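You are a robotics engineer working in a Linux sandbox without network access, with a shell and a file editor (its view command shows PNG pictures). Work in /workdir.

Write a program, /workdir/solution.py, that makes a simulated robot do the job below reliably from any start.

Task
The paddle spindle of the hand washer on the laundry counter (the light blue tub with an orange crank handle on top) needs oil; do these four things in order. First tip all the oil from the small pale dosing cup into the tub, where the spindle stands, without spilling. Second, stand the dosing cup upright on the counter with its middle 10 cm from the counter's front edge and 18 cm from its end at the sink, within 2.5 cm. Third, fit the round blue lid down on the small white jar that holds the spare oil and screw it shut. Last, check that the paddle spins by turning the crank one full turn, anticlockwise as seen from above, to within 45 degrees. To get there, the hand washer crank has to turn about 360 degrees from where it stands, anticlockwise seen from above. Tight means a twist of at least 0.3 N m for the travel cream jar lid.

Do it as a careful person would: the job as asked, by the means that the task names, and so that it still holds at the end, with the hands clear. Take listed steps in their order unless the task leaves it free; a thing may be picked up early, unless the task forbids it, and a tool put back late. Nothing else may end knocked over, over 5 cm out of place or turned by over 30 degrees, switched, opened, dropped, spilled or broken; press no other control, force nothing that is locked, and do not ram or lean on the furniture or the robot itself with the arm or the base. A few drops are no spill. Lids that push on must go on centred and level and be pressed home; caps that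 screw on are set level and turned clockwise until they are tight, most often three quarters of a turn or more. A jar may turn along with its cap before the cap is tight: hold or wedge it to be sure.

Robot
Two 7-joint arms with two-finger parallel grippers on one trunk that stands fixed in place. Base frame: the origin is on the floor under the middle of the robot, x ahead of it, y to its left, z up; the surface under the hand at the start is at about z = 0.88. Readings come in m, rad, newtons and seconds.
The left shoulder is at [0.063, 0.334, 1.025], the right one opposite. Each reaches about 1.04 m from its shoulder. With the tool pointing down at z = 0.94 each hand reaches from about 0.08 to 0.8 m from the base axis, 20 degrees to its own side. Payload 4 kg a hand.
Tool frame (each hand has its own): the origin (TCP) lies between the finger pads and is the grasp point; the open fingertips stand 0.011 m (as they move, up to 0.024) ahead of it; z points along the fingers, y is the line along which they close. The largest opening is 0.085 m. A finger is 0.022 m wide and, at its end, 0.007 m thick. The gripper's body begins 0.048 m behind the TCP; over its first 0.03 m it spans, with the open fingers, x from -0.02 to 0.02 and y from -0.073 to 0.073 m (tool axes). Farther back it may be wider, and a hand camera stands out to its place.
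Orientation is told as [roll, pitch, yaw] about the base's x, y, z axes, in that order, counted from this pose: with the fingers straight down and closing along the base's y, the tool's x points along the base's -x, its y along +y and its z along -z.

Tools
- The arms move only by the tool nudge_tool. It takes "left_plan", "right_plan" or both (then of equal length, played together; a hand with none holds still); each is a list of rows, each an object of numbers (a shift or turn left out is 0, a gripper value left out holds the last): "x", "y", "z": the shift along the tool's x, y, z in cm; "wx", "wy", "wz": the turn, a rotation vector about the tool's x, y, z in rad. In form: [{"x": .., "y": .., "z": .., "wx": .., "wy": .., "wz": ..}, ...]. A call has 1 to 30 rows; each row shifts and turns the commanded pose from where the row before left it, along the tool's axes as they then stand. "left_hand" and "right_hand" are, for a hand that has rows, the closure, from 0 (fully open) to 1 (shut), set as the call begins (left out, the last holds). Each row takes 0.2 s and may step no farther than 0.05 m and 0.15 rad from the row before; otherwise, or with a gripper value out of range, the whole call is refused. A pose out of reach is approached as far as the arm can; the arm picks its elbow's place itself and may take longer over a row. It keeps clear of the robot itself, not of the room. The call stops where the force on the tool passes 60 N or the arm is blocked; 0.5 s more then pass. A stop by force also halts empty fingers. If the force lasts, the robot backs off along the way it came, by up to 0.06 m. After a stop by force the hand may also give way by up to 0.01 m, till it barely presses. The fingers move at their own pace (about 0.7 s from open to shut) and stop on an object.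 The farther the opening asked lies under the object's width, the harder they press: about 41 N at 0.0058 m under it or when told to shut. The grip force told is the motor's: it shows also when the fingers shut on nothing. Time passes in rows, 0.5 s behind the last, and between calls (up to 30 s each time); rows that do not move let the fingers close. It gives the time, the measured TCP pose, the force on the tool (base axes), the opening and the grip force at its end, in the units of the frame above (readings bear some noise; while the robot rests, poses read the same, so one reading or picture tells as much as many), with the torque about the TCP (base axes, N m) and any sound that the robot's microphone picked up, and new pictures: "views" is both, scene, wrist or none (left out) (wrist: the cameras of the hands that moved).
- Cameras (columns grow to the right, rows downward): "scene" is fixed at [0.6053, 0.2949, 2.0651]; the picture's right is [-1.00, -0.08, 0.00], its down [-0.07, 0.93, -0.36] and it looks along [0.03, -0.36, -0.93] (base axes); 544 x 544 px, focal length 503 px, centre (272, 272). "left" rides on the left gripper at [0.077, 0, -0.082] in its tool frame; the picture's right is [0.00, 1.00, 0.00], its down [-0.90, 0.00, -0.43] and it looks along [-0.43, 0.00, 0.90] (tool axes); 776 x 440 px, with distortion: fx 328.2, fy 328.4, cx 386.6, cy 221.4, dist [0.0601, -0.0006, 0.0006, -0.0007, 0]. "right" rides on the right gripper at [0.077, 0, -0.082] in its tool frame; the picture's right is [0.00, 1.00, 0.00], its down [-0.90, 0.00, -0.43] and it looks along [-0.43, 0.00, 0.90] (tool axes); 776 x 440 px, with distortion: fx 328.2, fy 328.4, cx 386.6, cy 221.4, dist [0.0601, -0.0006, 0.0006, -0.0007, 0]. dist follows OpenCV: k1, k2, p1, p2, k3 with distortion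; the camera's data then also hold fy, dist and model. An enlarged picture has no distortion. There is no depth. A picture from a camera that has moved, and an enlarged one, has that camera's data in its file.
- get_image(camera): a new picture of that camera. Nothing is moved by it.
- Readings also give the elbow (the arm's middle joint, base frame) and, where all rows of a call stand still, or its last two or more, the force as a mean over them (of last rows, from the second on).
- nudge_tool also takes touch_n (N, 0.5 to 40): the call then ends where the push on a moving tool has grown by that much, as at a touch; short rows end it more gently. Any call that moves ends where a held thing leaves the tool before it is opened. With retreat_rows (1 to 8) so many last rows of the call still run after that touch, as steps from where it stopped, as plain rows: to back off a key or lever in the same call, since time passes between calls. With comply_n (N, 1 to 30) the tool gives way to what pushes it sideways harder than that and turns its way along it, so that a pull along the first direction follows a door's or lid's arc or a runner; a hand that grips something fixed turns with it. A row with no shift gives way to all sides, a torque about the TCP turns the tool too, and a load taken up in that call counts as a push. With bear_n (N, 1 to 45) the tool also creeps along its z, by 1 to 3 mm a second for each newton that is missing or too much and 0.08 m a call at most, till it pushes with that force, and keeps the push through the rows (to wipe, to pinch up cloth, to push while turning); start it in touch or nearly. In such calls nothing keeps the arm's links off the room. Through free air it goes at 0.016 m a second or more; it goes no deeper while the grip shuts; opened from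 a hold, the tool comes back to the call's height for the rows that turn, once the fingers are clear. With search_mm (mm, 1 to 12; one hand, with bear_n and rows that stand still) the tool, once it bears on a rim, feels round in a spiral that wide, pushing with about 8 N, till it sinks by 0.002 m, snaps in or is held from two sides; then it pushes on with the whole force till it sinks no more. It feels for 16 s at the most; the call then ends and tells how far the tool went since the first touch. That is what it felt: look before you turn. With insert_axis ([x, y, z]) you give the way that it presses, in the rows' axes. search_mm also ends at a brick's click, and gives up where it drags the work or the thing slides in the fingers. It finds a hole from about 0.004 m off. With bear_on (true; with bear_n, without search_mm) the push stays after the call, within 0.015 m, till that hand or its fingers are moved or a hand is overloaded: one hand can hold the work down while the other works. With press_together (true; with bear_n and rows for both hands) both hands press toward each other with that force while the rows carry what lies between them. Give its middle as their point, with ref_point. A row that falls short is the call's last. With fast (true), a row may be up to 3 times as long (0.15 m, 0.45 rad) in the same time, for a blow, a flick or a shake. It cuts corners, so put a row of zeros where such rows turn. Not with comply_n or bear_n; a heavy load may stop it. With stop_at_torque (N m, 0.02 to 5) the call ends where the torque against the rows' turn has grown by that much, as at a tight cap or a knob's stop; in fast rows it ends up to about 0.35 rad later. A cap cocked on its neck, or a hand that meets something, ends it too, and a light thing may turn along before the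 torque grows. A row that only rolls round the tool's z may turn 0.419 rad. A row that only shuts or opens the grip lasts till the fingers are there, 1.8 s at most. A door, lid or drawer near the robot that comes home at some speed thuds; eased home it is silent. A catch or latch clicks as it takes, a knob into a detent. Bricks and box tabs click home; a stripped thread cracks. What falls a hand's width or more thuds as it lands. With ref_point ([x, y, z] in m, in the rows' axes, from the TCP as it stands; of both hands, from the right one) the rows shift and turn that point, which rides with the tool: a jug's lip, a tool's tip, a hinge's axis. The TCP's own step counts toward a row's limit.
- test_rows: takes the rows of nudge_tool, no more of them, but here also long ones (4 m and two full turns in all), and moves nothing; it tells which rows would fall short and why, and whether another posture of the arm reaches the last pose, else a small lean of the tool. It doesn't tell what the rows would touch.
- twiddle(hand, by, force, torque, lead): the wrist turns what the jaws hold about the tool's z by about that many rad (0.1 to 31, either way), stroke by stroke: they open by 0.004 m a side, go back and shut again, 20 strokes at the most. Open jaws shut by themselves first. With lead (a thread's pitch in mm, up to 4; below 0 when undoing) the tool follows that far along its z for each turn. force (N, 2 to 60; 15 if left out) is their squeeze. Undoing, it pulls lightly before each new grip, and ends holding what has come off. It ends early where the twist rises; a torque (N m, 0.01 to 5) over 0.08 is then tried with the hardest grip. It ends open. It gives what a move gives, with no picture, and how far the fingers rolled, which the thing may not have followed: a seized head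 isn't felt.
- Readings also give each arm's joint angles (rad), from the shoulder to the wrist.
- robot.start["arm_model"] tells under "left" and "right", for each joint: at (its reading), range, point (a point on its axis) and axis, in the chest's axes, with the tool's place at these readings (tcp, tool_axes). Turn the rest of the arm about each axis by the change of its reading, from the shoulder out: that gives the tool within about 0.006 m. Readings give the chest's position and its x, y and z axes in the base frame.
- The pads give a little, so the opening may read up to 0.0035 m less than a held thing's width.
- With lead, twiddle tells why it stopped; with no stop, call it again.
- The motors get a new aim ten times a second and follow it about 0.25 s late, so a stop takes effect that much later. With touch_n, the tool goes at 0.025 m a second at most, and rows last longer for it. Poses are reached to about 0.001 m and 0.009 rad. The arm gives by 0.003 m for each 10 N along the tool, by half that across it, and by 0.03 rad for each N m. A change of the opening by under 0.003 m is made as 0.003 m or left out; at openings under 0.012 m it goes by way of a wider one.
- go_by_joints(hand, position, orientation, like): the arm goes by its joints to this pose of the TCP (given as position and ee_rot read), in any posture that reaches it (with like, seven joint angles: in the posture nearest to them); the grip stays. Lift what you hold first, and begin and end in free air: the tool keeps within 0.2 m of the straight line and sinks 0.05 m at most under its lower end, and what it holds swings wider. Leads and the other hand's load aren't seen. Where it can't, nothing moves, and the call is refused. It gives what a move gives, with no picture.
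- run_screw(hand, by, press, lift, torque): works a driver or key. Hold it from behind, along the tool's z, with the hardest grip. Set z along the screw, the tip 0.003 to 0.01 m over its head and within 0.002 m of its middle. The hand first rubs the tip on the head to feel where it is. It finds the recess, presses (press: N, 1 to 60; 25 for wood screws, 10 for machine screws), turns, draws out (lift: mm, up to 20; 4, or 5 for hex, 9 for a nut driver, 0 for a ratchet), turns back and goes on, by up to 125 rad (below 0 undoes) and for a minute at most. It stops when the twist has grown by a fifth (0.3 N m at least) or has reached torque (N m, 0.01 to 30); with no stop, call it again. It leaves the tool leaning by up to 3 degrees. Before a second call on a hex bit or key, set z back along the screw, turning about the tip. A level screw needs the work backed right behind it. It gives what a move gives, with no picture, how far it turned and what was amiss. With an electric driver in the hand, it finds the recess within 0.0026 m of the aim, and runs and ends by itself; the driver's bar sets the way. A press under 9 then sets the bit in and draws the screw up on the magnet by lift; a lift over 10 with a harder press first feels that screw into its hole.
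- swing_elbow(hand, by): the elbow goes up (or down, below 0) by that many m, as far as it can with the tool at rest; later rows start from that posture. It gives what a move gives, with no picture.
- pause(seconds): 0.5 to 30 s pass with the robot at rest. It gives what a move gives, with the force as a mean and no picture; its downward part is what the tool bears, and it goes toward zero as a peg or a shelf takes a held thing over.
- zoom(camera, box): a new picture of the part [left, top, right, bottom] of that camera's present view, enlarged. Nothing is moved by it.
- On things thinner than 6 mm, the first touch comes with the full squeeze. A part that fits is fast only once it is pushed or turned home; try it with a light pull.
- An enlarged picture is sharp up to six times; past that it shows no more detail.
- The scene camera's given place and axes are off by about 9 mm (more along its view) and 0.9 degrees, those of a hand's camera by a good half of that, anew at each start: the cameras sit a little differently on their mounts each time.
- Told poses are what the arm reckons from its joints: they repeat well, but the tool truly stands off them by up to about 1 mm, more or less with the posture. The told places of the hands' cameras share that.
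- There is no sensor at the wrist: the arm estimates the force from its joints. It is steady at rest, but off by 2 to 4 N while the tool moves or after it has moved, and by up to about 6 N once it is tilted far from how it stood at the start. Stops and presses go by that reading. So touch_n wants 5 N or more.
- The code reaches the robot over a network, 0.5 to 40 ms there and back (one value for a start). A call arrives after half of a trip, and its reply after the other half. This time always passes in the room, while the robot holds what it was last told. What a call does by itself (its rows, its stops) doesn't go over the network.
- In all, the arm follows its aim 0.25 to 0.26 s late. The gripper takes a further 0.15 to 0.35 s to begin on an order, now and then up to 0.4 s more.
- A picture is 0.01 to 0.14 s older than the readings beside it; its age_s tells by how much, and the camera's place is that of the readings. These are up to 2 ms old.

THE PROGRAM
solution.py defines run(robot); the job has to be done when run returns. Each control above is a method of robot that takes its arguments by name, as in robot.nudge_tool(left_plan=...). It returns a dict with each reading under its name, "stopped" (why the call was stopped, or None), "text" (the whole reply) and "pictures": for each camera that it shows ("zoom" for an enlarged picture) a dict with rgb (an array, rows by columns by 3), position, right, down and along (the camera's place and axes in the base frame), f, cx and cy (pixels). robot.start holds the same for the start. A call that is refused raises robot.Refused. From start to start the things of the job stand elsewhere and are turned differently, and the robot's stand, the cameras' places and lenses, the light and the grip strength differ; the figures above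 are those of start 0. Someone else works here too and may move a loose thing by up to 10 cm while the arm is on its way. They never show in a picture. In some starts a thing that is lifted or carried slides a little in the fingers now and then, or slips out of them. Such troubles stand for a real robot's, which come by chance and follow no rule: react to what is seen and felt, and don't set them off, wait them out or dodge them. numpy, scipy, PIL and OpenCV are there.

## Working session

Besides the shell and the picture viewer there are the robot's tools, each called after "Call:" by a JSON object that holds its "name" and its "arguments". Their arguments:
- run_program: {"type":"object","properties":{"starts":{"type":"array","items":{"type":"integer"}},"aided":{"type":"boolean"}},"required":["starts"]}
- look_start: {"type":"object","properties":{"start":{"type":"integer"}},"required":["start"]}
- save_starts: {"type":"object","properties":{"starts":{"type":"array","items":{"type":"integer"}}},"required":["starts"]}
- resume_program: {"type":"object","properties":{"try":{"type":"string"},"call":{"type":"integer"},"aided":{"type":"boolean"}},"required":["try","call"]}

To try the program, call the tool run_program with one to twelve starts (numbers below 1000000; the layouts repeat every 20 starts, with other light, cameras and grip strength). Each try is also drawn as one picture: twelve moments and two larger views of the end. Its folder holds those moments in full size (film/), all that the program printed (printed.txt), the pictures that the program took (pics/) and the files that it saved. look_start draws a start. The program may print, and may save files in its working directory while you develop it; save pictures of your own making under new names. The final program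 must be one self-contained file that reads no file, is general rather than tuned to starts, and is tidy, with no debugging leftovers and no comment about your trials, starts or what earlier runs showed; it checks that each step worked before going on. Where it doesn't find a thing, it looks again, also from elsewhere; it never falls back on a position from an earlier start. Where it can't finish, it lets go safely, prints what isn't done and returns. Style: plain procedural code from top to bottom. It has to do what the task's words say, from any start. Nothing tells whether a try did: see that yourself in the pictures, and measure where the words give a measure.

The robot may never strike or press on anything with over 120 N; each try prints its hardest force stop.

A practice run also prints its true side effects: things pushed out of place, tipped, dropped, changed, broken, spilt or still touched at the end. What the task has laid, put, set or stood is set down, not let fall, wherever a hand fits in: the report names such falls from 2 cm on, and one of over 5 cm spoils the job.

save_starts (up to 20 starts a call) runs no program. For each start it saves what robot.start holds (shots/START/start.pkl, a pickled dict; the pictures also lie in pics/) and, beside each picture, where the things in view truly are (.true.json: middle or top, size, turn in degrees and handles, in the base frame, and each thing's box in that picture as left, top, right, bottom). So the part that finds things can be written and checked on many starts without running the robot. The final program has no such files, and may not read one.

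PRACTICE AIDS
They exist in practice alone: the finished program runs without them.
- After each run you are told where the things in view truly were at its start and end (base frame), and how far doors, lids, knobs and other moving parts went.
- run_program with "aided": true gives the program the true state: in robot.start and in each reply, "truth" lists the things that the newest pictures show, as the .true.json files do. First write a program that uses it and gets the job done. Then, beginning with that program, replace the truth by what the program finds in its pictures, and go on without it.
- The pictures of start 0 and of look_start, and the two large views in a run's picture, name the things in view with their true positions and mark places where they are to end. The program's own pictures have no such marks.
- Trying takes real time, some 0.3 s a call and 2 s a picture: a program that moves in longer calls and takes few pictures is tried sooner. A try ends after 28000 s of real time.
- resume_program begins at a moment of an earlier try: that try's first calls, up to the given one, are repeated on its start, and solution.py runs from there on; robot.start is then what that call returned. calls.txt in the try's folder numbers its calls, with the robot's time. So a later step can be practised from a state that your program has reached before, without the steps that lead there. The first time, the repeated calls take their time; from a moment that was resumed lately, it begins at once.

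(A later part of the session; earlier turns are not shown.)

View /workdir/pics/m0.png

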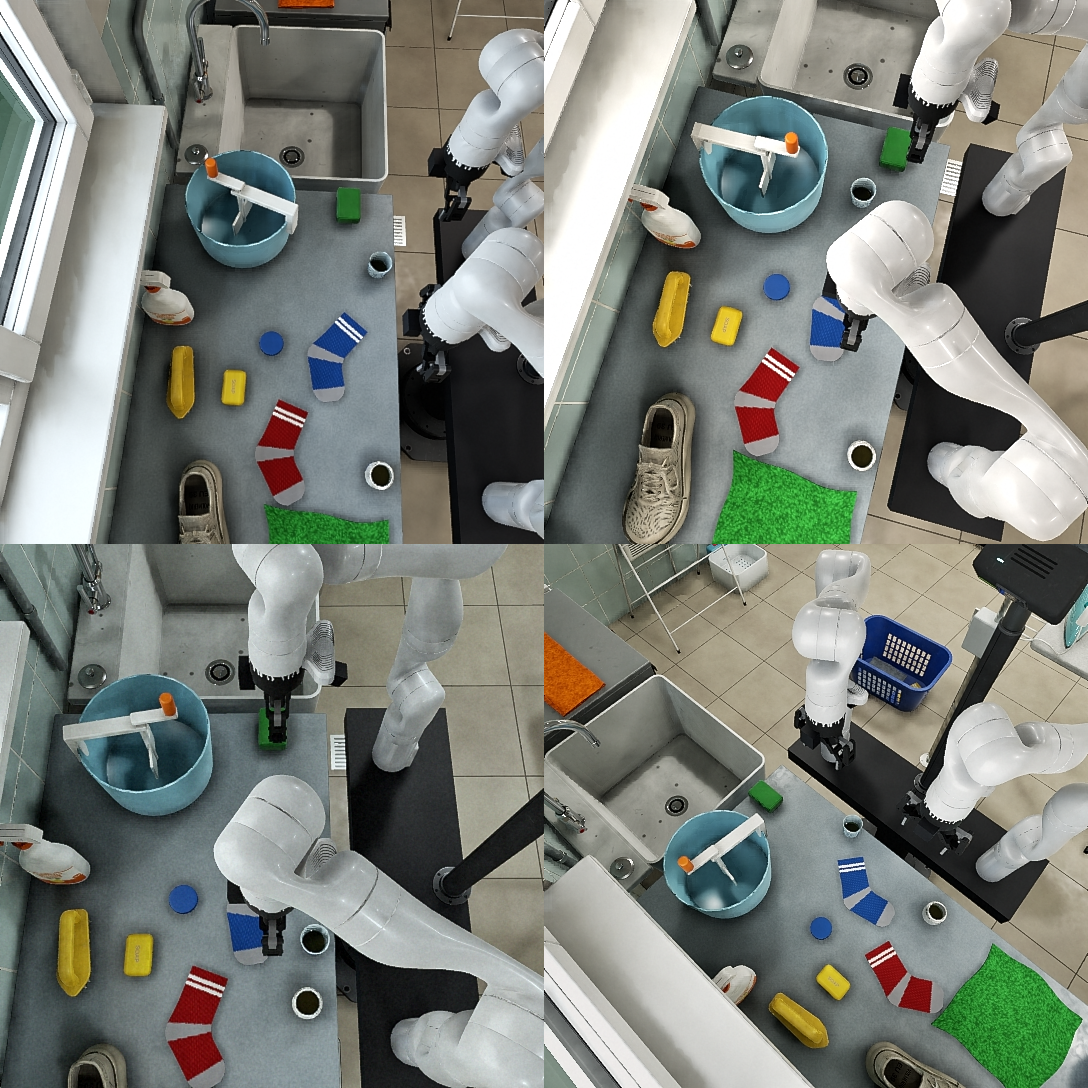

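View /workdir/pics/m4.png

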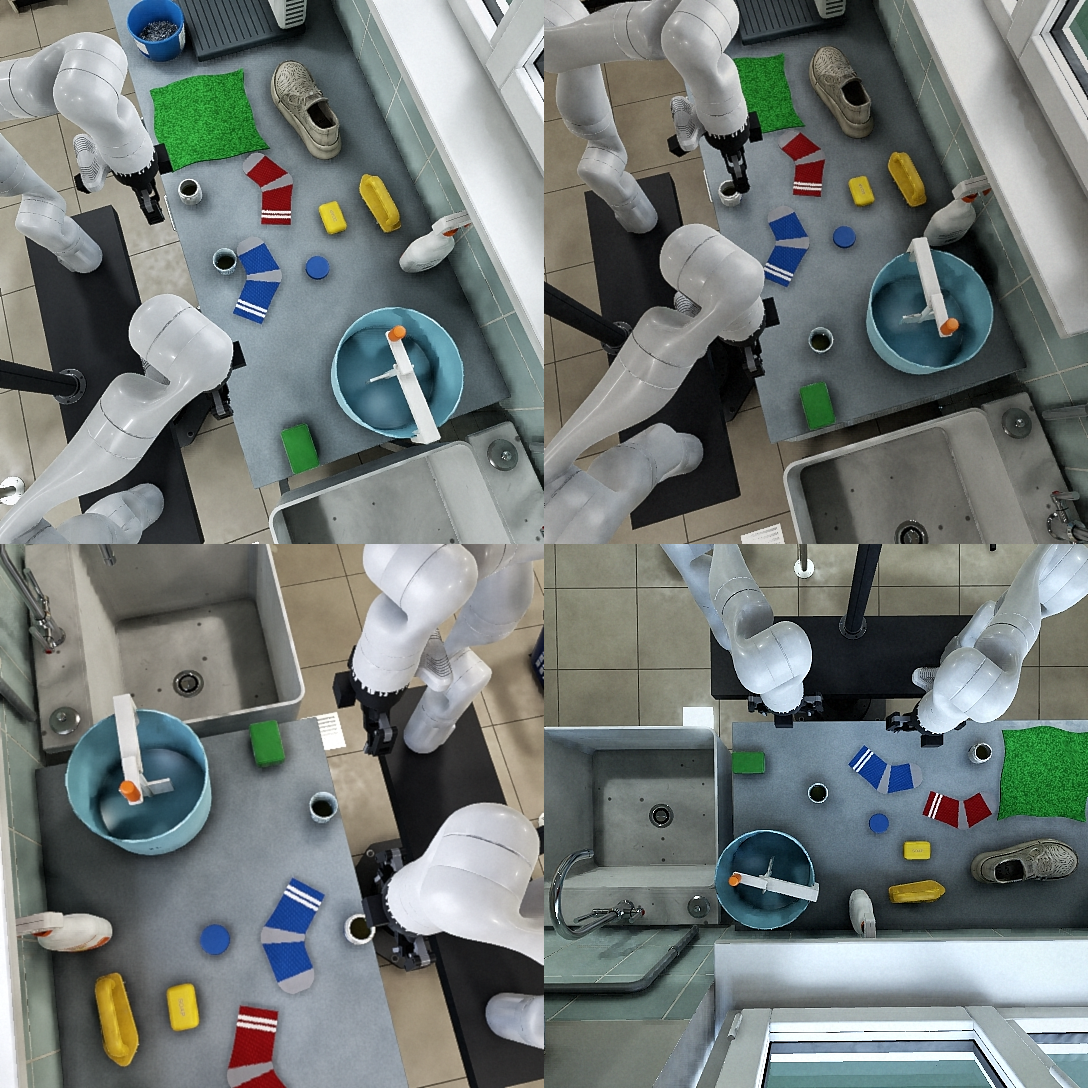

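```bash
cd /workdir; python3 -c "
from PIL import Image
im=Image.new('RGB',(544*4,544*3))
for i in range(12):
    im.paste(Image.open(f'/workdir/shots/{8+i}/pics/000_scene.png'),(544*(i%4),544*(i//4)))
im.resize((1632,1224)).save('pics/m8.png')
im=Image.new('RGB',(776*2,440*3))
for i,s in enumerate([1,8,18]):
    im.paste(Image.open(f'/workdir/shots/{s}/pics/000_right.png'),(0,440*i))
    im.paste(Image.open(f'/workdir/shots/{s}/pics/000_left.png'),(776,440*i))
im.save('pics/w0.png')
"; cat shots/8/pics/000_scene.true.json | head -c 400
```

```text
{"time_s": 0.0, "things": [{"name": "dosing cup", "centre": [0.498, 0.119, 0.911], "size": [0.056, 0.056, 0.055], "yaw": 109.0, "tilt": 10, "foot_top_z": [0.878, 0.944], "box": [254, 348, 275, 370]}, {"name": "hand washer", "centre": [0.655, -0.18, 0.98], "size": [0.26, 0.269, 0.2], "yaw": -29.0, "tilt": 0, "foot_top_z": [0.88, 1.08], "box": [104, 225, 213, 336]}, {"name": "laundry counter", "top"
```

View /workdir/pics/m8.png

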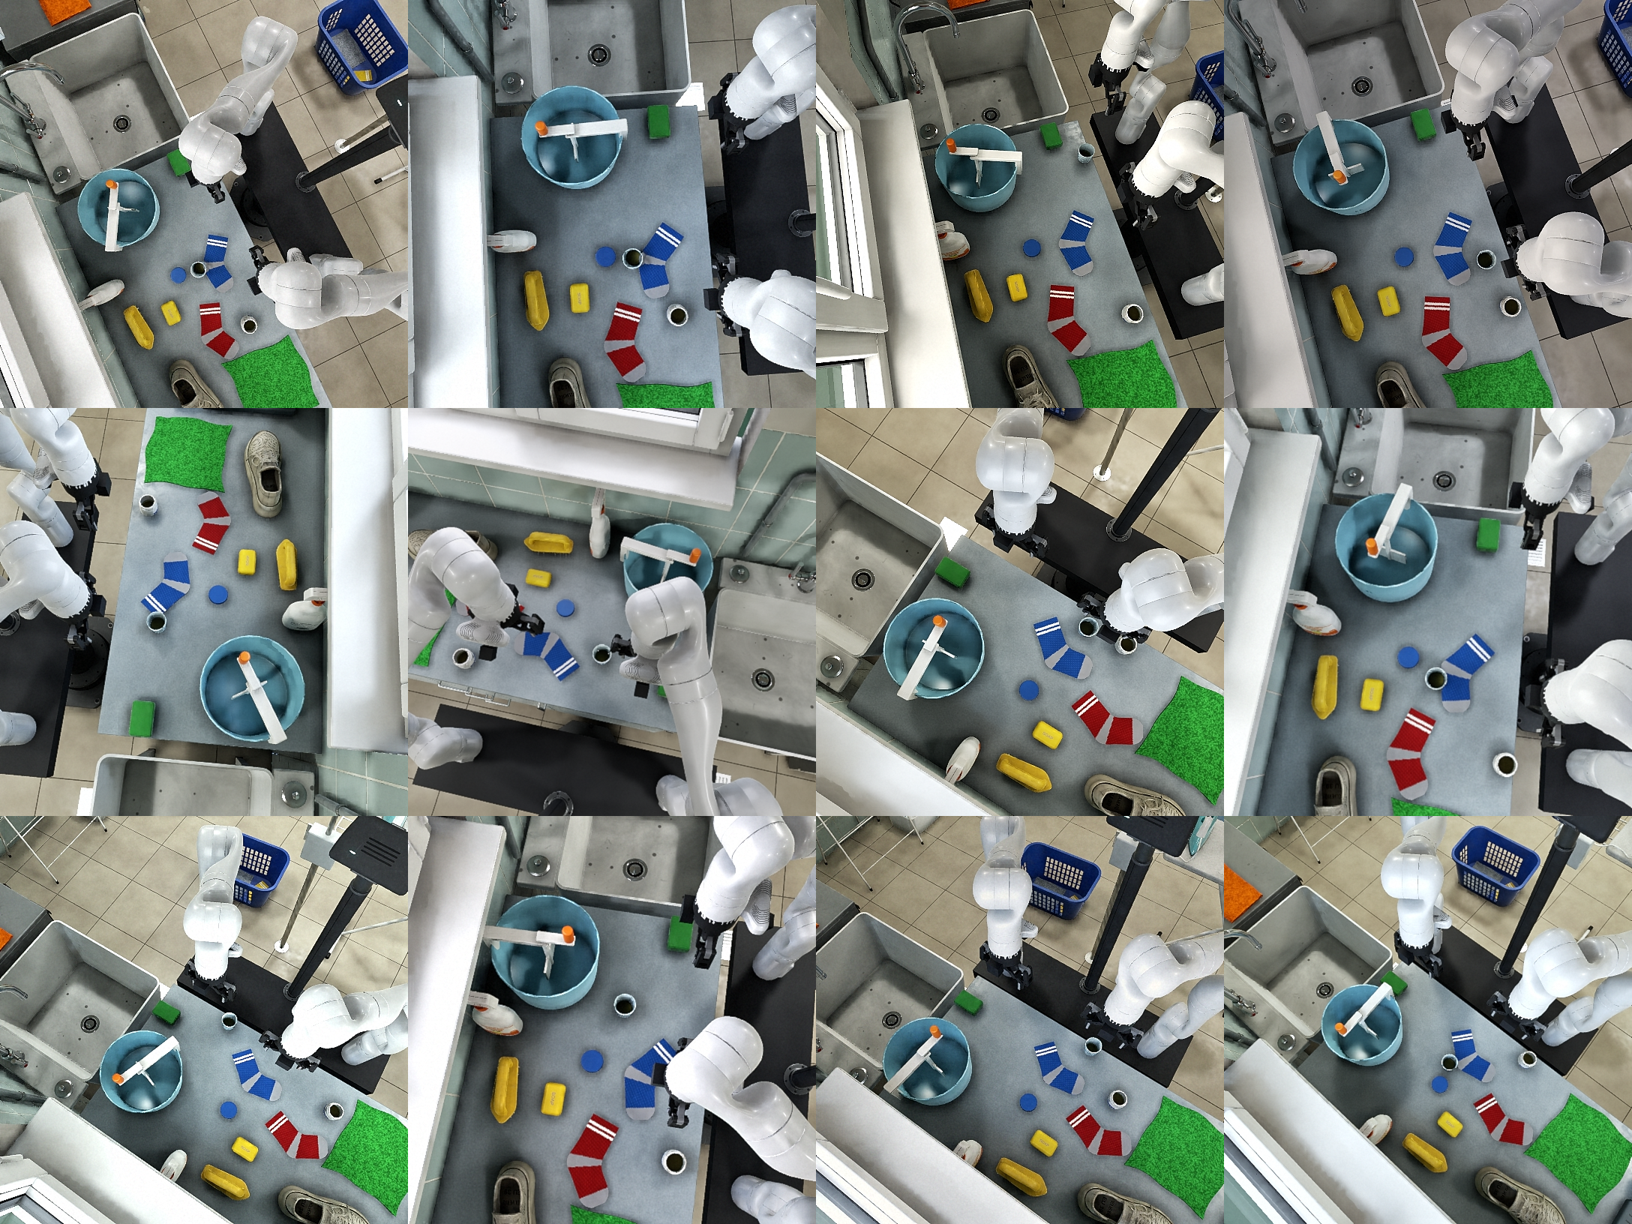

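View /workdir/pics/w0.png

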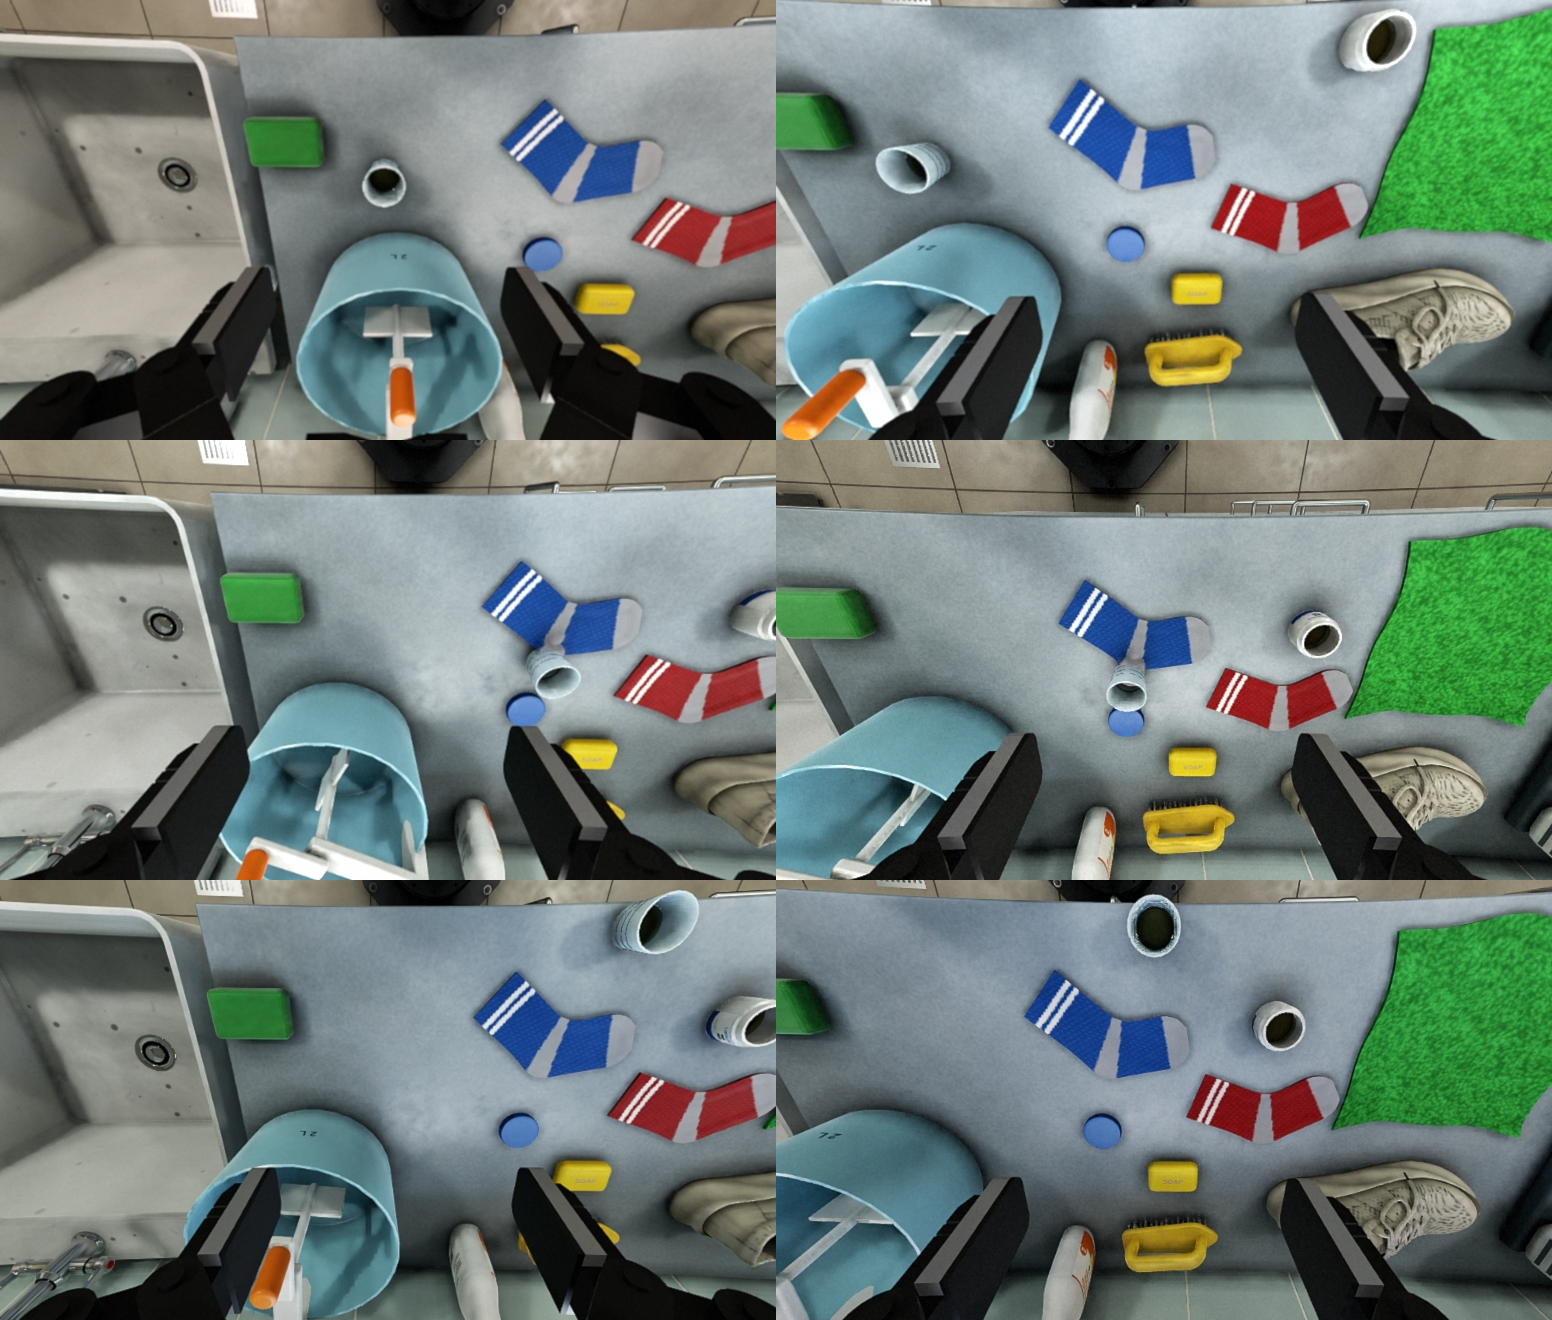

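```bash
mkdir -p /workdir/dev && cd /workdir && cat > dev/base.py <<'EOF'
import numpy as np
import cv2
from scipy.spatial.transform import Rotation as Rot

DOWN = np.diag([-1.0, 1.0, -1.0])
NOW = {}

def note(r):
    NOW.update(r)
    return r

def pose(hand):
    return np.array(NOW[hand + "_position"]), Rot.from_euler("xyz", NOW[hand + "_ee_rot"]).as_matrix() @ DOWN

def aim(heading, lean=0.0, flip=False):
    """heading: direction (deg) in which the fingers lean; camera on the near side unless flip"""
    R = Rot.from_euler("z", heading, degrees=True).as_matrix() @ Rot.from_euler("y", -lean, degrees=True).as_matrix() @ DOWN
    return R @ np.diag([-1.0, -1.0, 1.0]) if flip else R

def rows_through(p, R, poses, step=0.04, turn=0.13):
    rows = []
    for p1, R1 in poses:
        p1 = np.array(p1, float)
        w = Rot.from_matrix(R.T @ R1).as_rotvec()
        n = int(max(1, np.ceil(np.linalg.norm(p1 - p) / step), np.ceil(np.linalg.norm(w) / turn)))
        d = (p1 - p) / n
        for i in range(n):
            s = R.T @ d * 100
            rows.append(dict(zip(("x", "y", "z", "wx", "wy", "wz"), map(float, (*s, *(w / n))))))
            R = R @ Rot.from_rotvec(w / n).as_matrix()
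        p, R = p1, R1
    return rows

def move(robot, hand, poses, step=0.04, turn=0.13, views=None, **kw):
    rows = rows_through(*pose(hand), poses, step, turn)
    for i in range(0, len(rows), 30):
        k = dict(kw)
        if views and i + 30 >= len(rows): k["views"] = views
        r = note(robot.nudge_tool(**{hand + "_plan": rows[i:i + 30]}, **k))
        if r["stopped"]:
            print("stopped", r["stopped"]); break
    p, R = pose(hand)
    print(hand, "err mm", np.round((p - poses[-1][0]) * 1000, 1), "deg", round(np.degrees(Rot.from_matrix(R.T @ poses[-1][1]).magnitude()), 2), "q", NOW[hand + "_joint angles"], 't', NOW['time'])
    return r
EOF
cat > dev/e1.py <<'EOF'
def run(robot):
    note(robot.start)
    r = robot.zoom(camera="scene", box=[400, 20, 544, 230])
    print(r["text"], r.keys())
    r = move(robot, "right", [([0.50, -0.25, 1.28], aim(0, 20))], views="wrist")
    print(r["text"])
    r = move(robot, "right", [([0.55, -0.30, 1.20], aim(0, 50))], views="wrist")
    r = move(robot, "right", [([0.40, -0.20, 1.15], aim(0, 0)), ([0.40, -0.20, 0.99], aim(0, 0))], views="wrist")
    r = move(robot, "right", [([0.35, -0.20, 1.15], aim(30, 0)), ([0.36, 0.0, 1.10], aim(70, 60))])
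    r = move(robot, "left", [([0.40, 0.29, 1.2], aim(0, 0)), ([0.40, 0.29, 1.00], aim(0, 0))], views="wrist")
    r = move(robot, "right", [([0.36, 0.12, 0.96], aim(80, 65))], views="both")
    robot.zoom(camera="right", box=[288, 120, 488, 320])
    robot.zoom(camera="scene", box=[320, 300, 480, 520])
    print(robot.test_rows(right_plan=[{"z": 15}, {"z": 30}])["text"])
    r = move(robot, "right", [([0.34, -0.1, 1.15], aim(70, 60))])
    r = move(robot, "left", [([0.45, 0.2, 1.1], aim(0, 0)), ([0.64, 0.01, 0.98], aim(-20, 0))], views="wrist")
EOF
cat dev/base.py dev/e1.py > solution.py
```

```text
(no output)
```

Call:
{"name": "run_program", "arguments": {"starts": [0]}}

```text
start 0: the program ran to its end; ended at 25 s after 12 calls; force stops 0; side effects: none; picture: runs/002_start0/film.png
truly, at the start (base frame, m): dosing cup middle [0.375, -0.196, 0.908], turned -148.0 degrees; hand washer middle [0.714, -0.296, 0.98], turned 69.0 degrees; laundry counter top [0.478, 0.33, 0.88], turned -90.0 degrees; travel cream jar middle [0.38, 0.288, 0.903], turned 10.0 degrees; hand washer crank middle [0.739, -0.306, 1.028], turned to -0.0 degrees (shut 0.0, open 360.0); blue sock middle [0.478, 0.035, 0.883], its own corners [[0.528, 0.111, 0.883], [0.469, 0.134, 0.883], [0.4, -0.032, 0.883], [0.456, -0.079, 0.883]], 100% lying open; scouring sponge middle [0.45, -0.37, 0.896]
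truly, at the end (base frame, m): dosing cup middle [0.375, -0.196, 0.908], turned -148.0 degrees; hand washer middle [0.714, -0.296, 0.98], turned 69.0 degrees; laundry counter top [0.478, 0.33, 0.88], turned -90.0 degrees; travel cream jar middle [0.38, 0.288, 0.903], turned 10.0 degrees; hand washer crank middle [0.739, -0.306, 1.028], turned to -0.0 degrees (shut 0.0, open 360.0); travel cream jar lid middle [0.63, 0.01, 0.886], turned 90.0 degrees; laundry soap bar middle [0.71, 0.12, 0.893], turned 90.0 degrees; blue sock middle [0.478, 0.035, 0.883], its own corners [[0.528, 0.111, 0.883], [0.469, 0.134, 0.883], [0.4, -0.032, 0.883], [0.456, -0.079, 0.883]], 100% lying open; scrubbing brush middle [0.83, 0.117, 0.922], turned 95.0 degrees; mould remover spray middle [0.88, -0.05, 1.015], turned -180.0 degrees; red sock middle [0.586, 0.254, 0.883], its own corners [[0.607, 0.342, 0.883], [0.544, 0.344, 0.883], [0.536, 0.164, 0.883], [0.605, 0.139, 0.883]], 100% lying open; scouring sponge middle [0.45, -0.37, 0.896]; canvas shoe middle [0.75, 0.43, 0.943], turned 98.0 degrees
truly, parts that move: hand washer crank turns from 0 (shut) to 360 (open) degrees: -0 at the start, -0 to -0 on the way, -0 at the end; top middle laundry counter drawer slides from 0 (shut) to 380 (open) mm: 0 at the start, 0 to 0 on the way, 0 at the end
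2.59 times; it has an f, cx and cy of its own dict_keys(['stopped', 'text', '2.59 times; it has an f, cx and cy of its own', 'pictures'])
right err mm [-0.9  0.5  0.4] deg 0.13 q [0.513, 0.133, 0.361, 1.019, 0.007, 1.656, 2.983] t 2.4
time: 2.4
left_position: [0.3677, 0.0777, 1.2514]
left_ee_rot: [-0.003, 0.0, 0.002]
left_ft_force: [0.5, -0.1, -1.1]
left_moment: [-0.01, 0.13, 0.04]
left_width: 0.0853
left_finger_force: 0.1
left_joint angles: [0.637, 0.271, -0.073, 0.873, 0.019, 1.997, 2.44]
left_elbow: [0.1529, 0.2681, 1.4301]
right_position: [0.4991, -0.2495, 1.2804]
right_ee_rot: [0.0, -0.347, 0.001]
right_ft_force: [0.9, -1.1, 1.2]
right_moment: [0.03, 0.2, -0.09]
right_width: 0.0853
right_finger_force: 0.1
right_joint angles: [0.513, 0.133, 0.361, 1.019, 0.007, 1.656, 2.983]
right_elbow: [0.113, -0.3069, 1.4419]
right joints allow a turn about the tool's z of: [6.283, 0.0]
chest position: [-0.0001, -0.0001, 1.0248]
chest axes: [[1.0, 0.0, 0.0], [0.0, 1.0, 0.0], [0.0, 0.0, 1.0]]
right err mm [ 0.3  0.1 -1. ] deg 0.39 q [0.625, -0.162, 0.417, 1.857, 0.384, 0.595, 2.731] t 4.8
right err mm [-0.4 -0.7  0.4] deg 0.24 q [0.705, 0.195, 0.415, 1.843, -0.089, 1.119, 2.885] t 7.6
right err mm [-0.3  0.1  0.4] deg 0.24 q [-0.906, 0.686, -1.915, 2.26, 1.236, 0.225, 2.534] t 13.3
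left err mm [-0.1  0.5  0.5] deg 0.21 q [0.175, 0.134, 0.07, 1.869, -0.009, 1.14, 3.035] t 16.2
right err mm [-0.1  0.   0.3] deg 0.23 q [0.276, 0.572, -0.431, 2.297, 0.838, -0.757, 3.061] t 18.4
every row is in reach
right err mm [-0.1  0.7  1.7] deg 0.07 q [-0.269, -0.23, -0.115, 2.217, 1.976, -1.222, 1.862] t 21.6
left err mm [-1.1 -0.8  0.3] deg 0.26 q [0.494, 0.983, -0.049, 0.489, 0.044, 1.672, 2.974] t 24.5
```

```bash
cd /workdir/runs/002_start0; ls -R . | head -60; cat calls.txt | cut -c1-200; cat > /workdir/dev/mont.py <<'EOF'
import sys
from PIL import Image
def mont(out, files, cols=2, w=776):
    ims=[Image.open(f).convert('RGB') for f in files]
    ims=[i.resize((w,int(i.height*w/i.width)),Image.LANCZOS) for i in ims]
    rows=[ims[i:i+cols] for i in range(0,len(ims),cols)]
    H=[max(i.height for i in r) for r in rows]
    M=Image.new('RGB',(w*cols,sum(H)))
    y=0
    for r,h in zip(rows,H):
        for k,i in enumerate(r): M.paste(i,(k*w,y))
        y+=h
    M.save(out)
if __name__=='__main__':
    mont(sys.argv[1], sys.argv[4:], int(sys.argv[2]), int(sys.argv[3]))
EOF
python3 /workdir/dev/mont.py /workdir/pics/a.png 2 776 $(ls pics/*right.png pics/*left.png | grep -v 000_); python3 /workdir/dev/mont.py /workdir/pics/b.png 3 520 $(ls pics/*zoom*.png)
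```

```text
.:
calls.txt
film
film.png
pics
printed.txt
solution.py

./film:
00_0s.png
01_0s.png
02_8s.png
03_8s.png
04_13s.png
05_13s.png
06_18s.png
07_18s.png
08_25s.png
09_25s.png
10_25s.png
11_25s.png

./pics:
000_left.json
000_left.png
000_right.json
000_right.png
000_scene.json
000_scene.png
001_zoom.json
001_zoom.png
002_right.json
002_right.png
003_right.json
003_right.png
004_right.json
004_right.png
008_left.json
008_left.png
009_right.json
009_right.png
009_scene.json
009_scene.png
010_zoom.json
010_zoom.png
011_zoom.json
011_zoom.png
014_left.json
014_left.png
1 0.1 s zoom
2 2.4 s nudge_tool
3 4.8 s nudge_tool
4 7.6 s nudge_tool
5 13.3 s nudge_tool
6 16.2 s nudge_tool
7 18.4 s nudge_tool
8 18.5 s zoom
9 18.6 s zoom
10 18.6 s test_rows
11 21.6 s nudge_tool
12 24.5 s nudge_tool
```

View /workdir/pics/a.png

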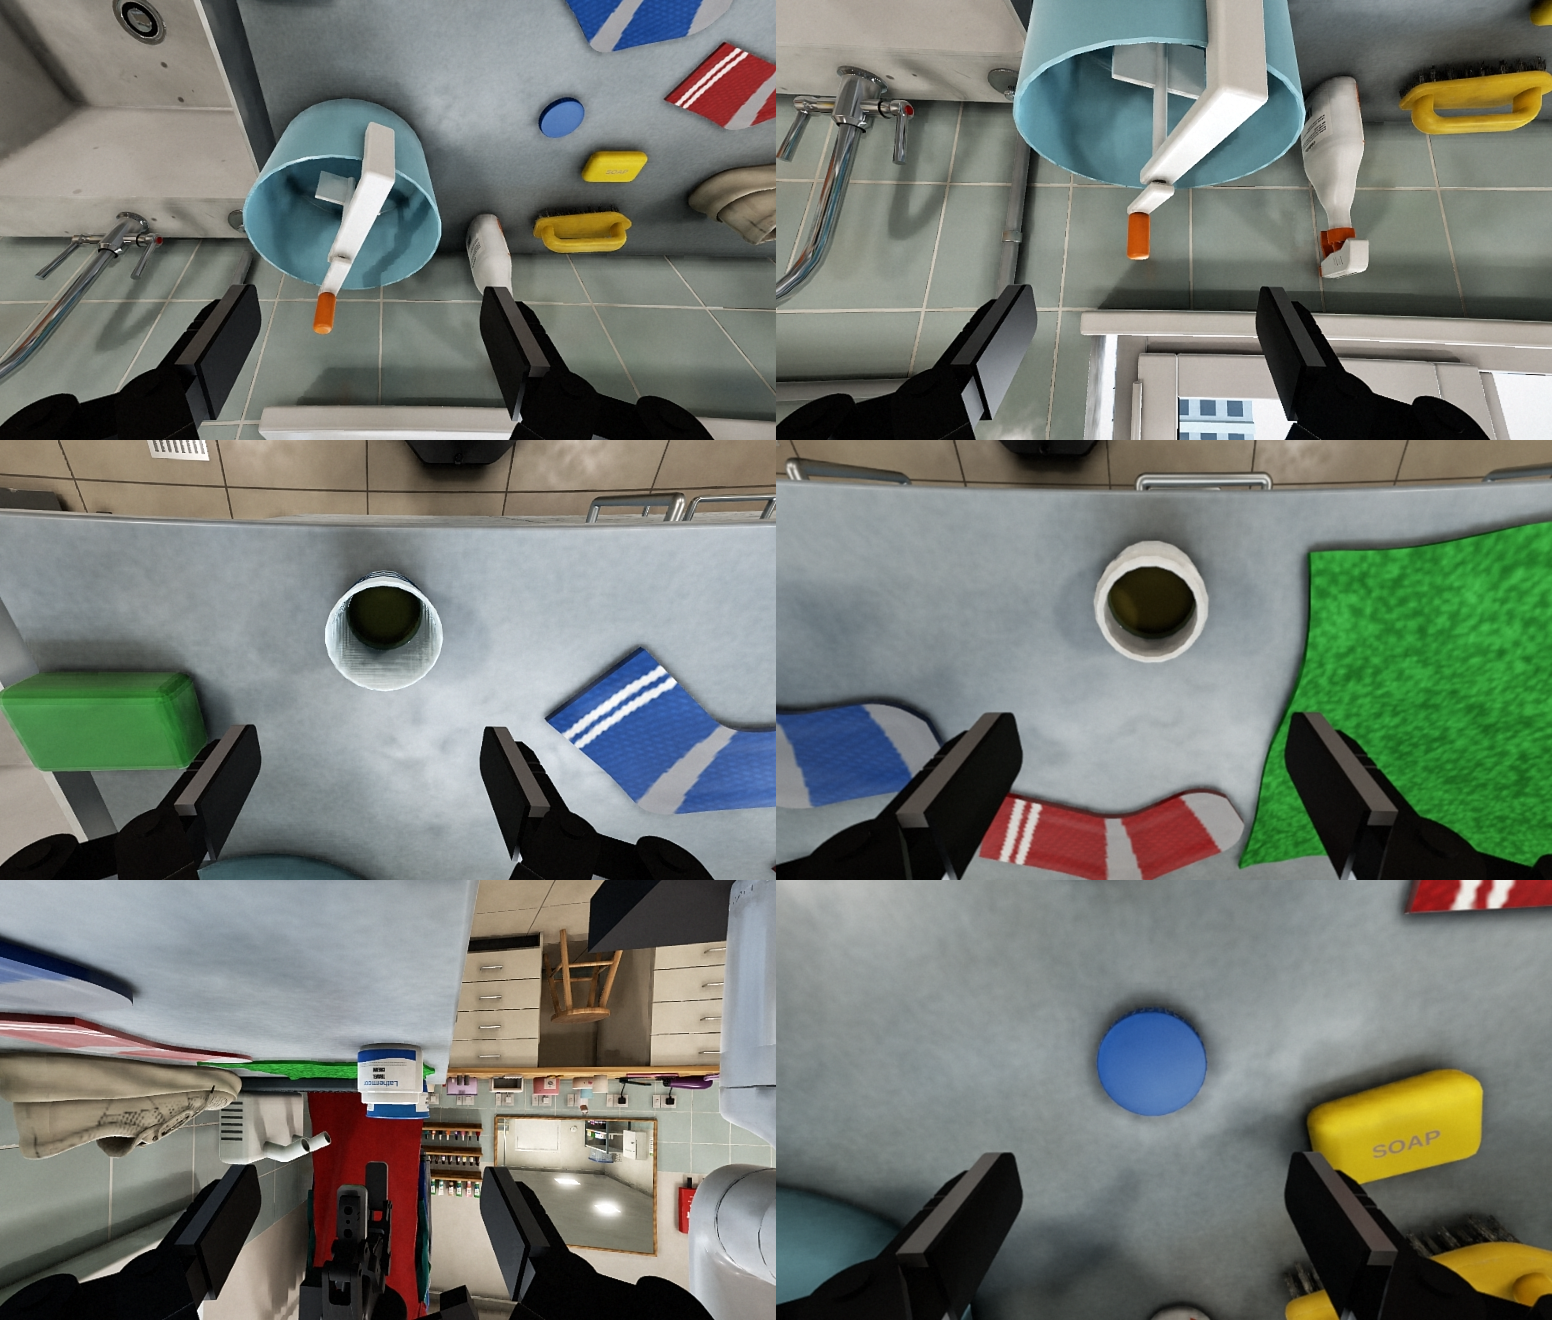

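View /workdir/pics/b.png

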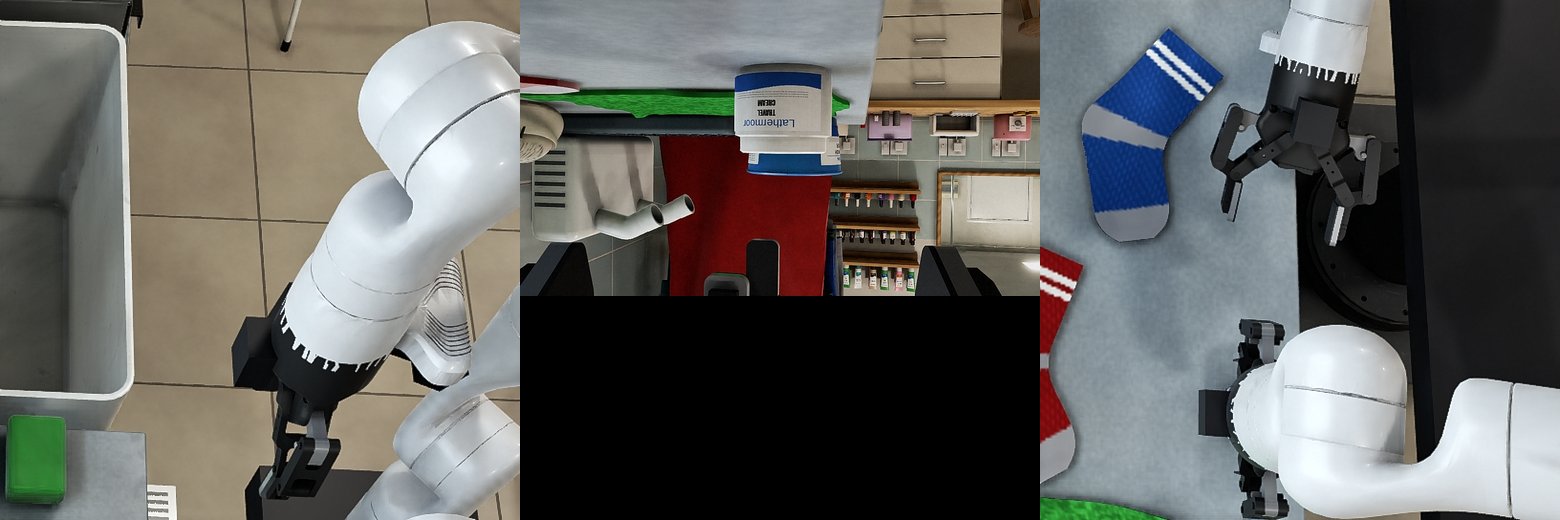

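```bash
cd /workdir && cat > dev/e1.py <<'EOF'
def run(robot):
    note(robot.start)
    move(robot, "left", [([0.45, 0.30, 1.10], aim(0, 0))])
    r = move(robot, "right", [([0.40, -0.15, 1.25], aim(60, 30)), ([0.45, -0.05, 1.25], aim(90, 64.5))], views="wrist")
    robot.zoom(camera="right", box=[238, 60, 538, 360])
    move(robot, "left", [([0.45, 0.30, 1.10], aim(-90, 0))], left_hand=0.35)
    robot.zoom(camera="right", box=[238, 60, 538, 360])
    r = move(robot, "right", [([0.38, 0.05, 1.1], aim(90, 64.5)), ([0.38, 0.16, 0.955], aim(90, 64.5))], views="wrist")
    robot.zoom(camera="right", box=[308, 140, 468, 300])
    r = move(robot, "right", [([0.38, -0.05, 1.2], aim(70, 50)), ([0.35, -0.4, 1.25], aim(0, 0))])
    r = move(robot, "left", [([0.40, 0.1, 1.15], aim(-90, 64.5)), ([0.375, -0.07, 0.965], aim(-90, 64.5))], views="wrist")
    robot.zoom(camera="left", box=[308, 140, 468, 300])
    r = move(robot, "left", [([0.45, 0.0, 1.15], aim(-60, 64.5)), ([0.62, -0.05, 1.16], aim(-65, 64.5))], views="wrist")
    robot.zoom(camera="left", box=[238, 100, 538, 340])
EOF
cat dev/base.py dev/e1.py > solution.py
```

```text
(no output)
```

Call:
{"name": "run_program", "arguments": {"starts": [0]}}

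```text
start 0: the program ran to its end; ended at 25 s after 12 calls; force stops 0; side effects: none; picture: runs/003_start0/film.png
truly, at the start (base frame, m): dosing cup middle [0.375, -0.196, 0.908], turned -148.0 degrees; hand washer middle [0.714, -0.296, 0.98], turned 69.0 degrees; laundry counter top [0.478, 0.33, 0.88], turned -90.0 degrees; travel cream jar middle [0.38, 0.288, 0.903], turned 10.0 degrees; hand washer crank middle [0.739, -0.306, 1.028], turned to -0.0 degrees (shut 0.0, open 360.0); blue sock middle [0.478, 0.035, 0.883], its own corners [[0.528, 0.111, 0.883], [0.469, 0.134, 0.883], [0.4, -0.032, 0.883], [0.456, -0.079, 0.883]], 100% lying open; scouring sponge middle [0.45, -0.37, 0.896]
truly, at the end (base frame, m): dosing cup middle [0.375, -0.196, 0.908], turned -148.0 degrees; hand washer middle [0.714, -0.296, 0.98], turned 69.0 degrees; travel cream jar middle [0.38, 0.288, 0.903], turned 10.0 degrees; hand washer crank middle [0.739, -0.306, 1.028], turned to -0.0 degrees (shut 0.0, open 360.0); travel cream jar lid middle [0.63, 0.01, 0.886], turned 90.0 degrees; mould remover spray trigger middle [0.917, -0.05, 1.105], turned to -0.0 degrees (shut 0.0, open 20.0); mould remover spray middle [0.88, -0.05, 1.015], turned -180.0 degrees; blue sock middle [0.478, 0.035, 0.883], its own corners [[0.528, 0.111, 0.883], [0.469, 0.134, 0.883], [0.4, -0.032, 0.883], [0.456, -0.079, 0.883]], 100% lying open; laundry soap bar middle [0.71, 0.12, 0.893], turned 90.0 degrees; scrubbing brush middle [0.83, 0.117, 0.922], turned 95.0 degrees; scouring sponge middle [0.45, -0.37, 0.896]; red sock middle [0.587, 0.254, 0.883], its own corners [[0.608, 0.342, 0.883], [0.546, 0.344, 0.888], [0.536, 0.164, 0.883], [0.605, 0.139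, 0.883]], 100% lying open
truly, parts that move: hand washer crank turns from 0 (shut) to 360 (open) degrees: -0 at the start, -0 to -0 on the way, -0 at the end; top middle laundry counter drawer slides from 0 (shut) to 380 (open) mm: 0 at the start, 0 to 0 on the way, 0 at the end; mould remover spray trigger turns from 0 (shut) to 20 (open) degrees: -0 at the start, -0 to -0 on the way, -0 at the end
left err mm [-0.2  0.3 -0.6] deg 0.33 q [0.038, 0.187, -0.038, 1.478, 0.002, 1.477, 3.061] t 2.4
right err mm [ 0.6  0.1 -0.9] deg 0.39 q [3.018, -1.461, 0.159, 1.559, 1.408, 1.843, 3.058] t 6.9
left err mm [-0.5  0.4 -0.7] deg 30.7 q [-0.641, 0.991, -2.07, 1.457, 0.977, 2.049, 3.061] t 9.8
right err mm [-1.   0.1  1. ] deg 0.35 q [2.948, -1.681, 1.265, 2.087, 1.901, 0.822, 2.738] t 12.5
right err mm [-0.9  0.6 -1.3] deg 0.13 q [1.684, -0.426, 1.171, 1.222, 0.442, 2.049, 2.808] t 18.1
stopped stopped in row 17 (left hand): the arm was blocked; the commanded pose is now the measured one
left err mm [ 4.4 -0.8 27.8] deg 6.9 q [-0.236, 1.775, -2.185, 2.182, 1.794, 1.154, 2.896] t 22.5
left err mm [ 3.3  2.9 -3.1] deg 0.69 q [-0.192, 1.471, -2.328, 1.518, 1.74, 1.234, 2.927] t 25.1
```

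```bash
cd /workdir/runs/003_start0; ls pics/*.png; python3 /workdir/dev/mont.py /workdir/pics/b.png 3 520 $(ls pics/*zoom*.png) film/09*; cat pics/*zoom.json; python3 -c "
from PIL import Image; import glob
for f in sorted(glob.glob('pics/*zoom.png')): print(f, Image.open(f).size)"
```

```text
pics/000_left.png
pics/000_right.png
pics/000_scene.png
pics/002_right.png
pics/004_zoom.png
pics/006_zoom.png
pics/007_right.png
pics/009_zoom.png
pics/012_left.png
pics/013_zoom.png
pics/014_left.png
pics/016_zoom.png
{"position": [0.4502, -0.1569, 1.2147], "right": [-1.0, 0.002, 0.0041], "down": [0.0041, -0.0002, 1.0], "along": [0.002, 1.0, 0.0002], "f": 490.4, "cx": 385.7, "cy": 237.8, "age_s": 0.041}{"position": [0.45, -0.1572, 1.2149], "right": [-1.0, 0.0053, 0.0024], "down": [0.0024, 0.0032, 1.0], "along": [0.0053, 1.0, -0.0032], "f": 490.4, "cx": 385.7, "cy": 237.8, "age_s": 0.031}{"position": [0.3801, 0.0529, 0.9215], "right": [-1.0, -0.0064, -0.0024], "down": [-0.0024, -0.0003, 1.0], "along": [-0.0064, 1.0, 0.0003], "f": 911.7, "cx": 384.0, "cy": 225.1, "age_s": 0.044}{"position": [0.3831, 0.0386, 0.9611], "right": [0.9931, -0.0044, 0.1176], "down": [-0.1176, -0.0225, 0.9928], "along": [-0.0017, -0.9997, -0.0228], "f": 911.7, "cx": 384.0, "cy": 225.1, "age_s": 0.045}{"position": [0.5766, 0.0509, 1.1228], "right": [0.9028, 0.4301, -0.0064], "down": [0.0072, -0.0006, 1.0], "along": [0.4301, -0.9028, -0.0036], "f": 610.2, "cx": 385.1, "cy": 223.8, "age_s": 0.037}pics/004_zoom.png (776, 443)
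pics/006_zoom.png (776, 443)
pics/009_zoom.png (776, 443)
pics/013_zoom.png (776, 443)
pics/016_zoom.png (776, 443)
```

View /workdir/pics/b.png

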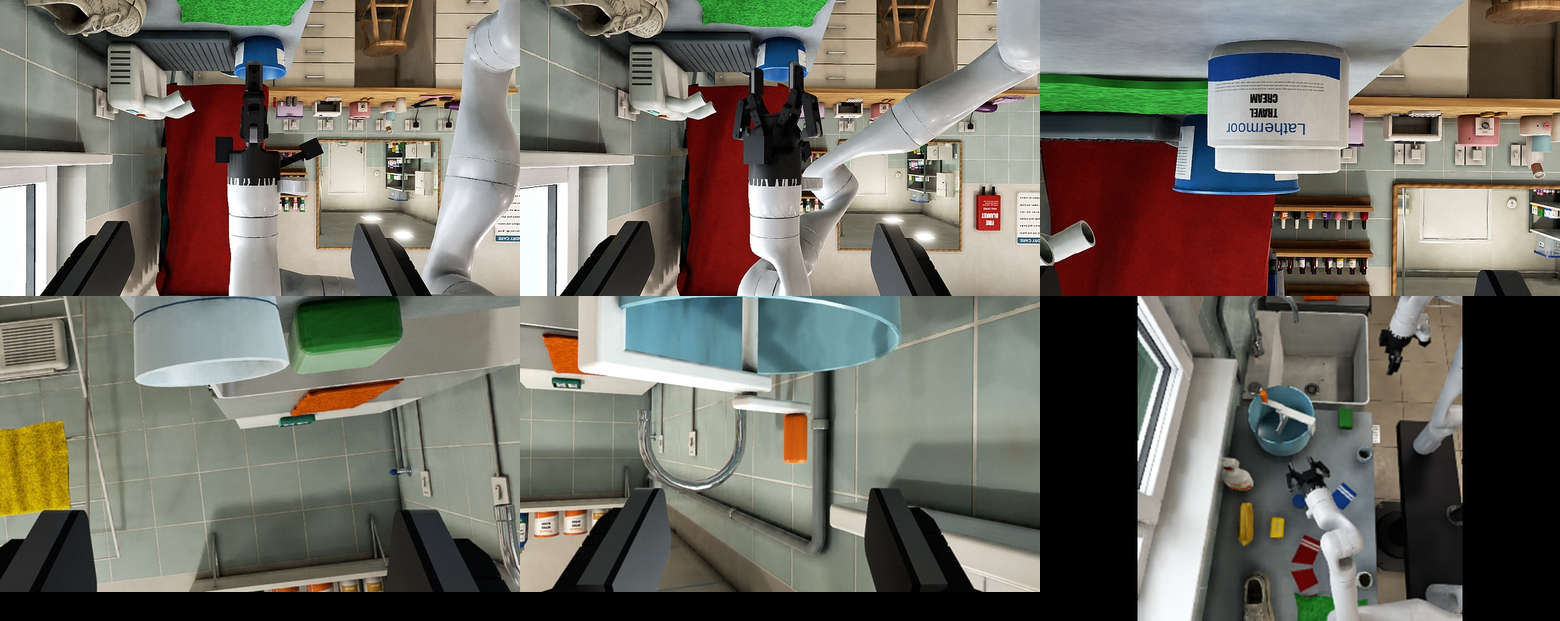

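```bash
cd /workdir && cat > dev/rect.py <<'EOF'
import json, numpy as np, cv2
def rect(png, origin, ex, ey, xr, yr, s=2000, grid=0.01):
    c=json.load(open(png.replace('.png','.json'))); im=cv2.imread(png)
    xs=np.arange(xr[0],xr[1],1/s); ys=np.arange(yr[1],yr[0],-1/s)
    X,Y=np.meshgrid(xs,ys)
    P=np.array(origin)+X[...,None]*np.array(ex)+Y[...,None]*np.array(ey)-c['position']
    z=P@c['along']; u=P@c['right']/z; v=P@c['down']/z
    if 'dist' in c:
        r2=u*u+v*v; k=1+c['dist'][0]*r2+c['dist'][1]*r2*r2; u=u*k; v=v*k
    o=cv2.remap(im,(u*c['f']+c['cx']-.5).astype('f4'),(v*c['f']+c['cy']-.5).astype('f4'),cv2.INTER_CUBIC)
    o=(255*(o/255.)**0.7).astype('u1')
    g=o.copy()
    for x in np.arange(np.ceil(xr[0]/grid)*grid,xr[1],grid):
        i=int(round((x-xr[0])*s)); cv2.line(g,(i,0),(i,o.shape[0]),(0,255,255),1)
    for y in np.arange(np.ceil(yr[0]/grid)*grid,yr[1],grid):
        i=int(round((yr[1]-y)*s)); cv2.line(g,(0,i),(o.shape[1],i),(0,255,255),1)
    o=cv2.addWeighted(o,.75,g,.25,0)
    for x in np.arange(np.ceil(xr[0]/grid)*grid,xr[1],grid*2):
        cv2.putText(o,f'{x*1000:.0f}',(int((x-xr[0])*s),12),0,0.35,(0,0,255))
    for y in np.arange(np.ceil(yr[0]/grid)*grid,yr[1],grid*2):
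        cv2.putText(o,f'{y*1000:.0f}',(0,int((yr[1]-y)*s)),0,0.35,(0,0,255))
    return o
EOF
python3 -c "
import sys; sys.path.insert(0,'dev')
from rect import *
d='runs/003_start0/pics/'
a=rect(d+'004_zoom.png',[0.45,0.30,1.0994],[-1,0,0],[0,0,1],(-0.08,0.12),(-0.02,0.23),2400)
b=rect(d+'009_zoom.png',[0.38,0.288,0.88],[1,0,0],[0,0,1],(-0.04,0.04),(-0.01,0.065),8000,0.005)
h=np.array([0.9028,0.4301,0])
c=rect(d+'016_zoom.png',[0.721,-0.299,0.88],[0.937,-0.349,0],[0,0,1],(-0.06,0.14),(0.05,0.30),2400)
H=600
cv2.imwrite('pics/a.png',np.hstack([cv2.resize(i,(i.shape[1],H)) for i in (a,b,c)]))
"
```

```text
(no output)
```

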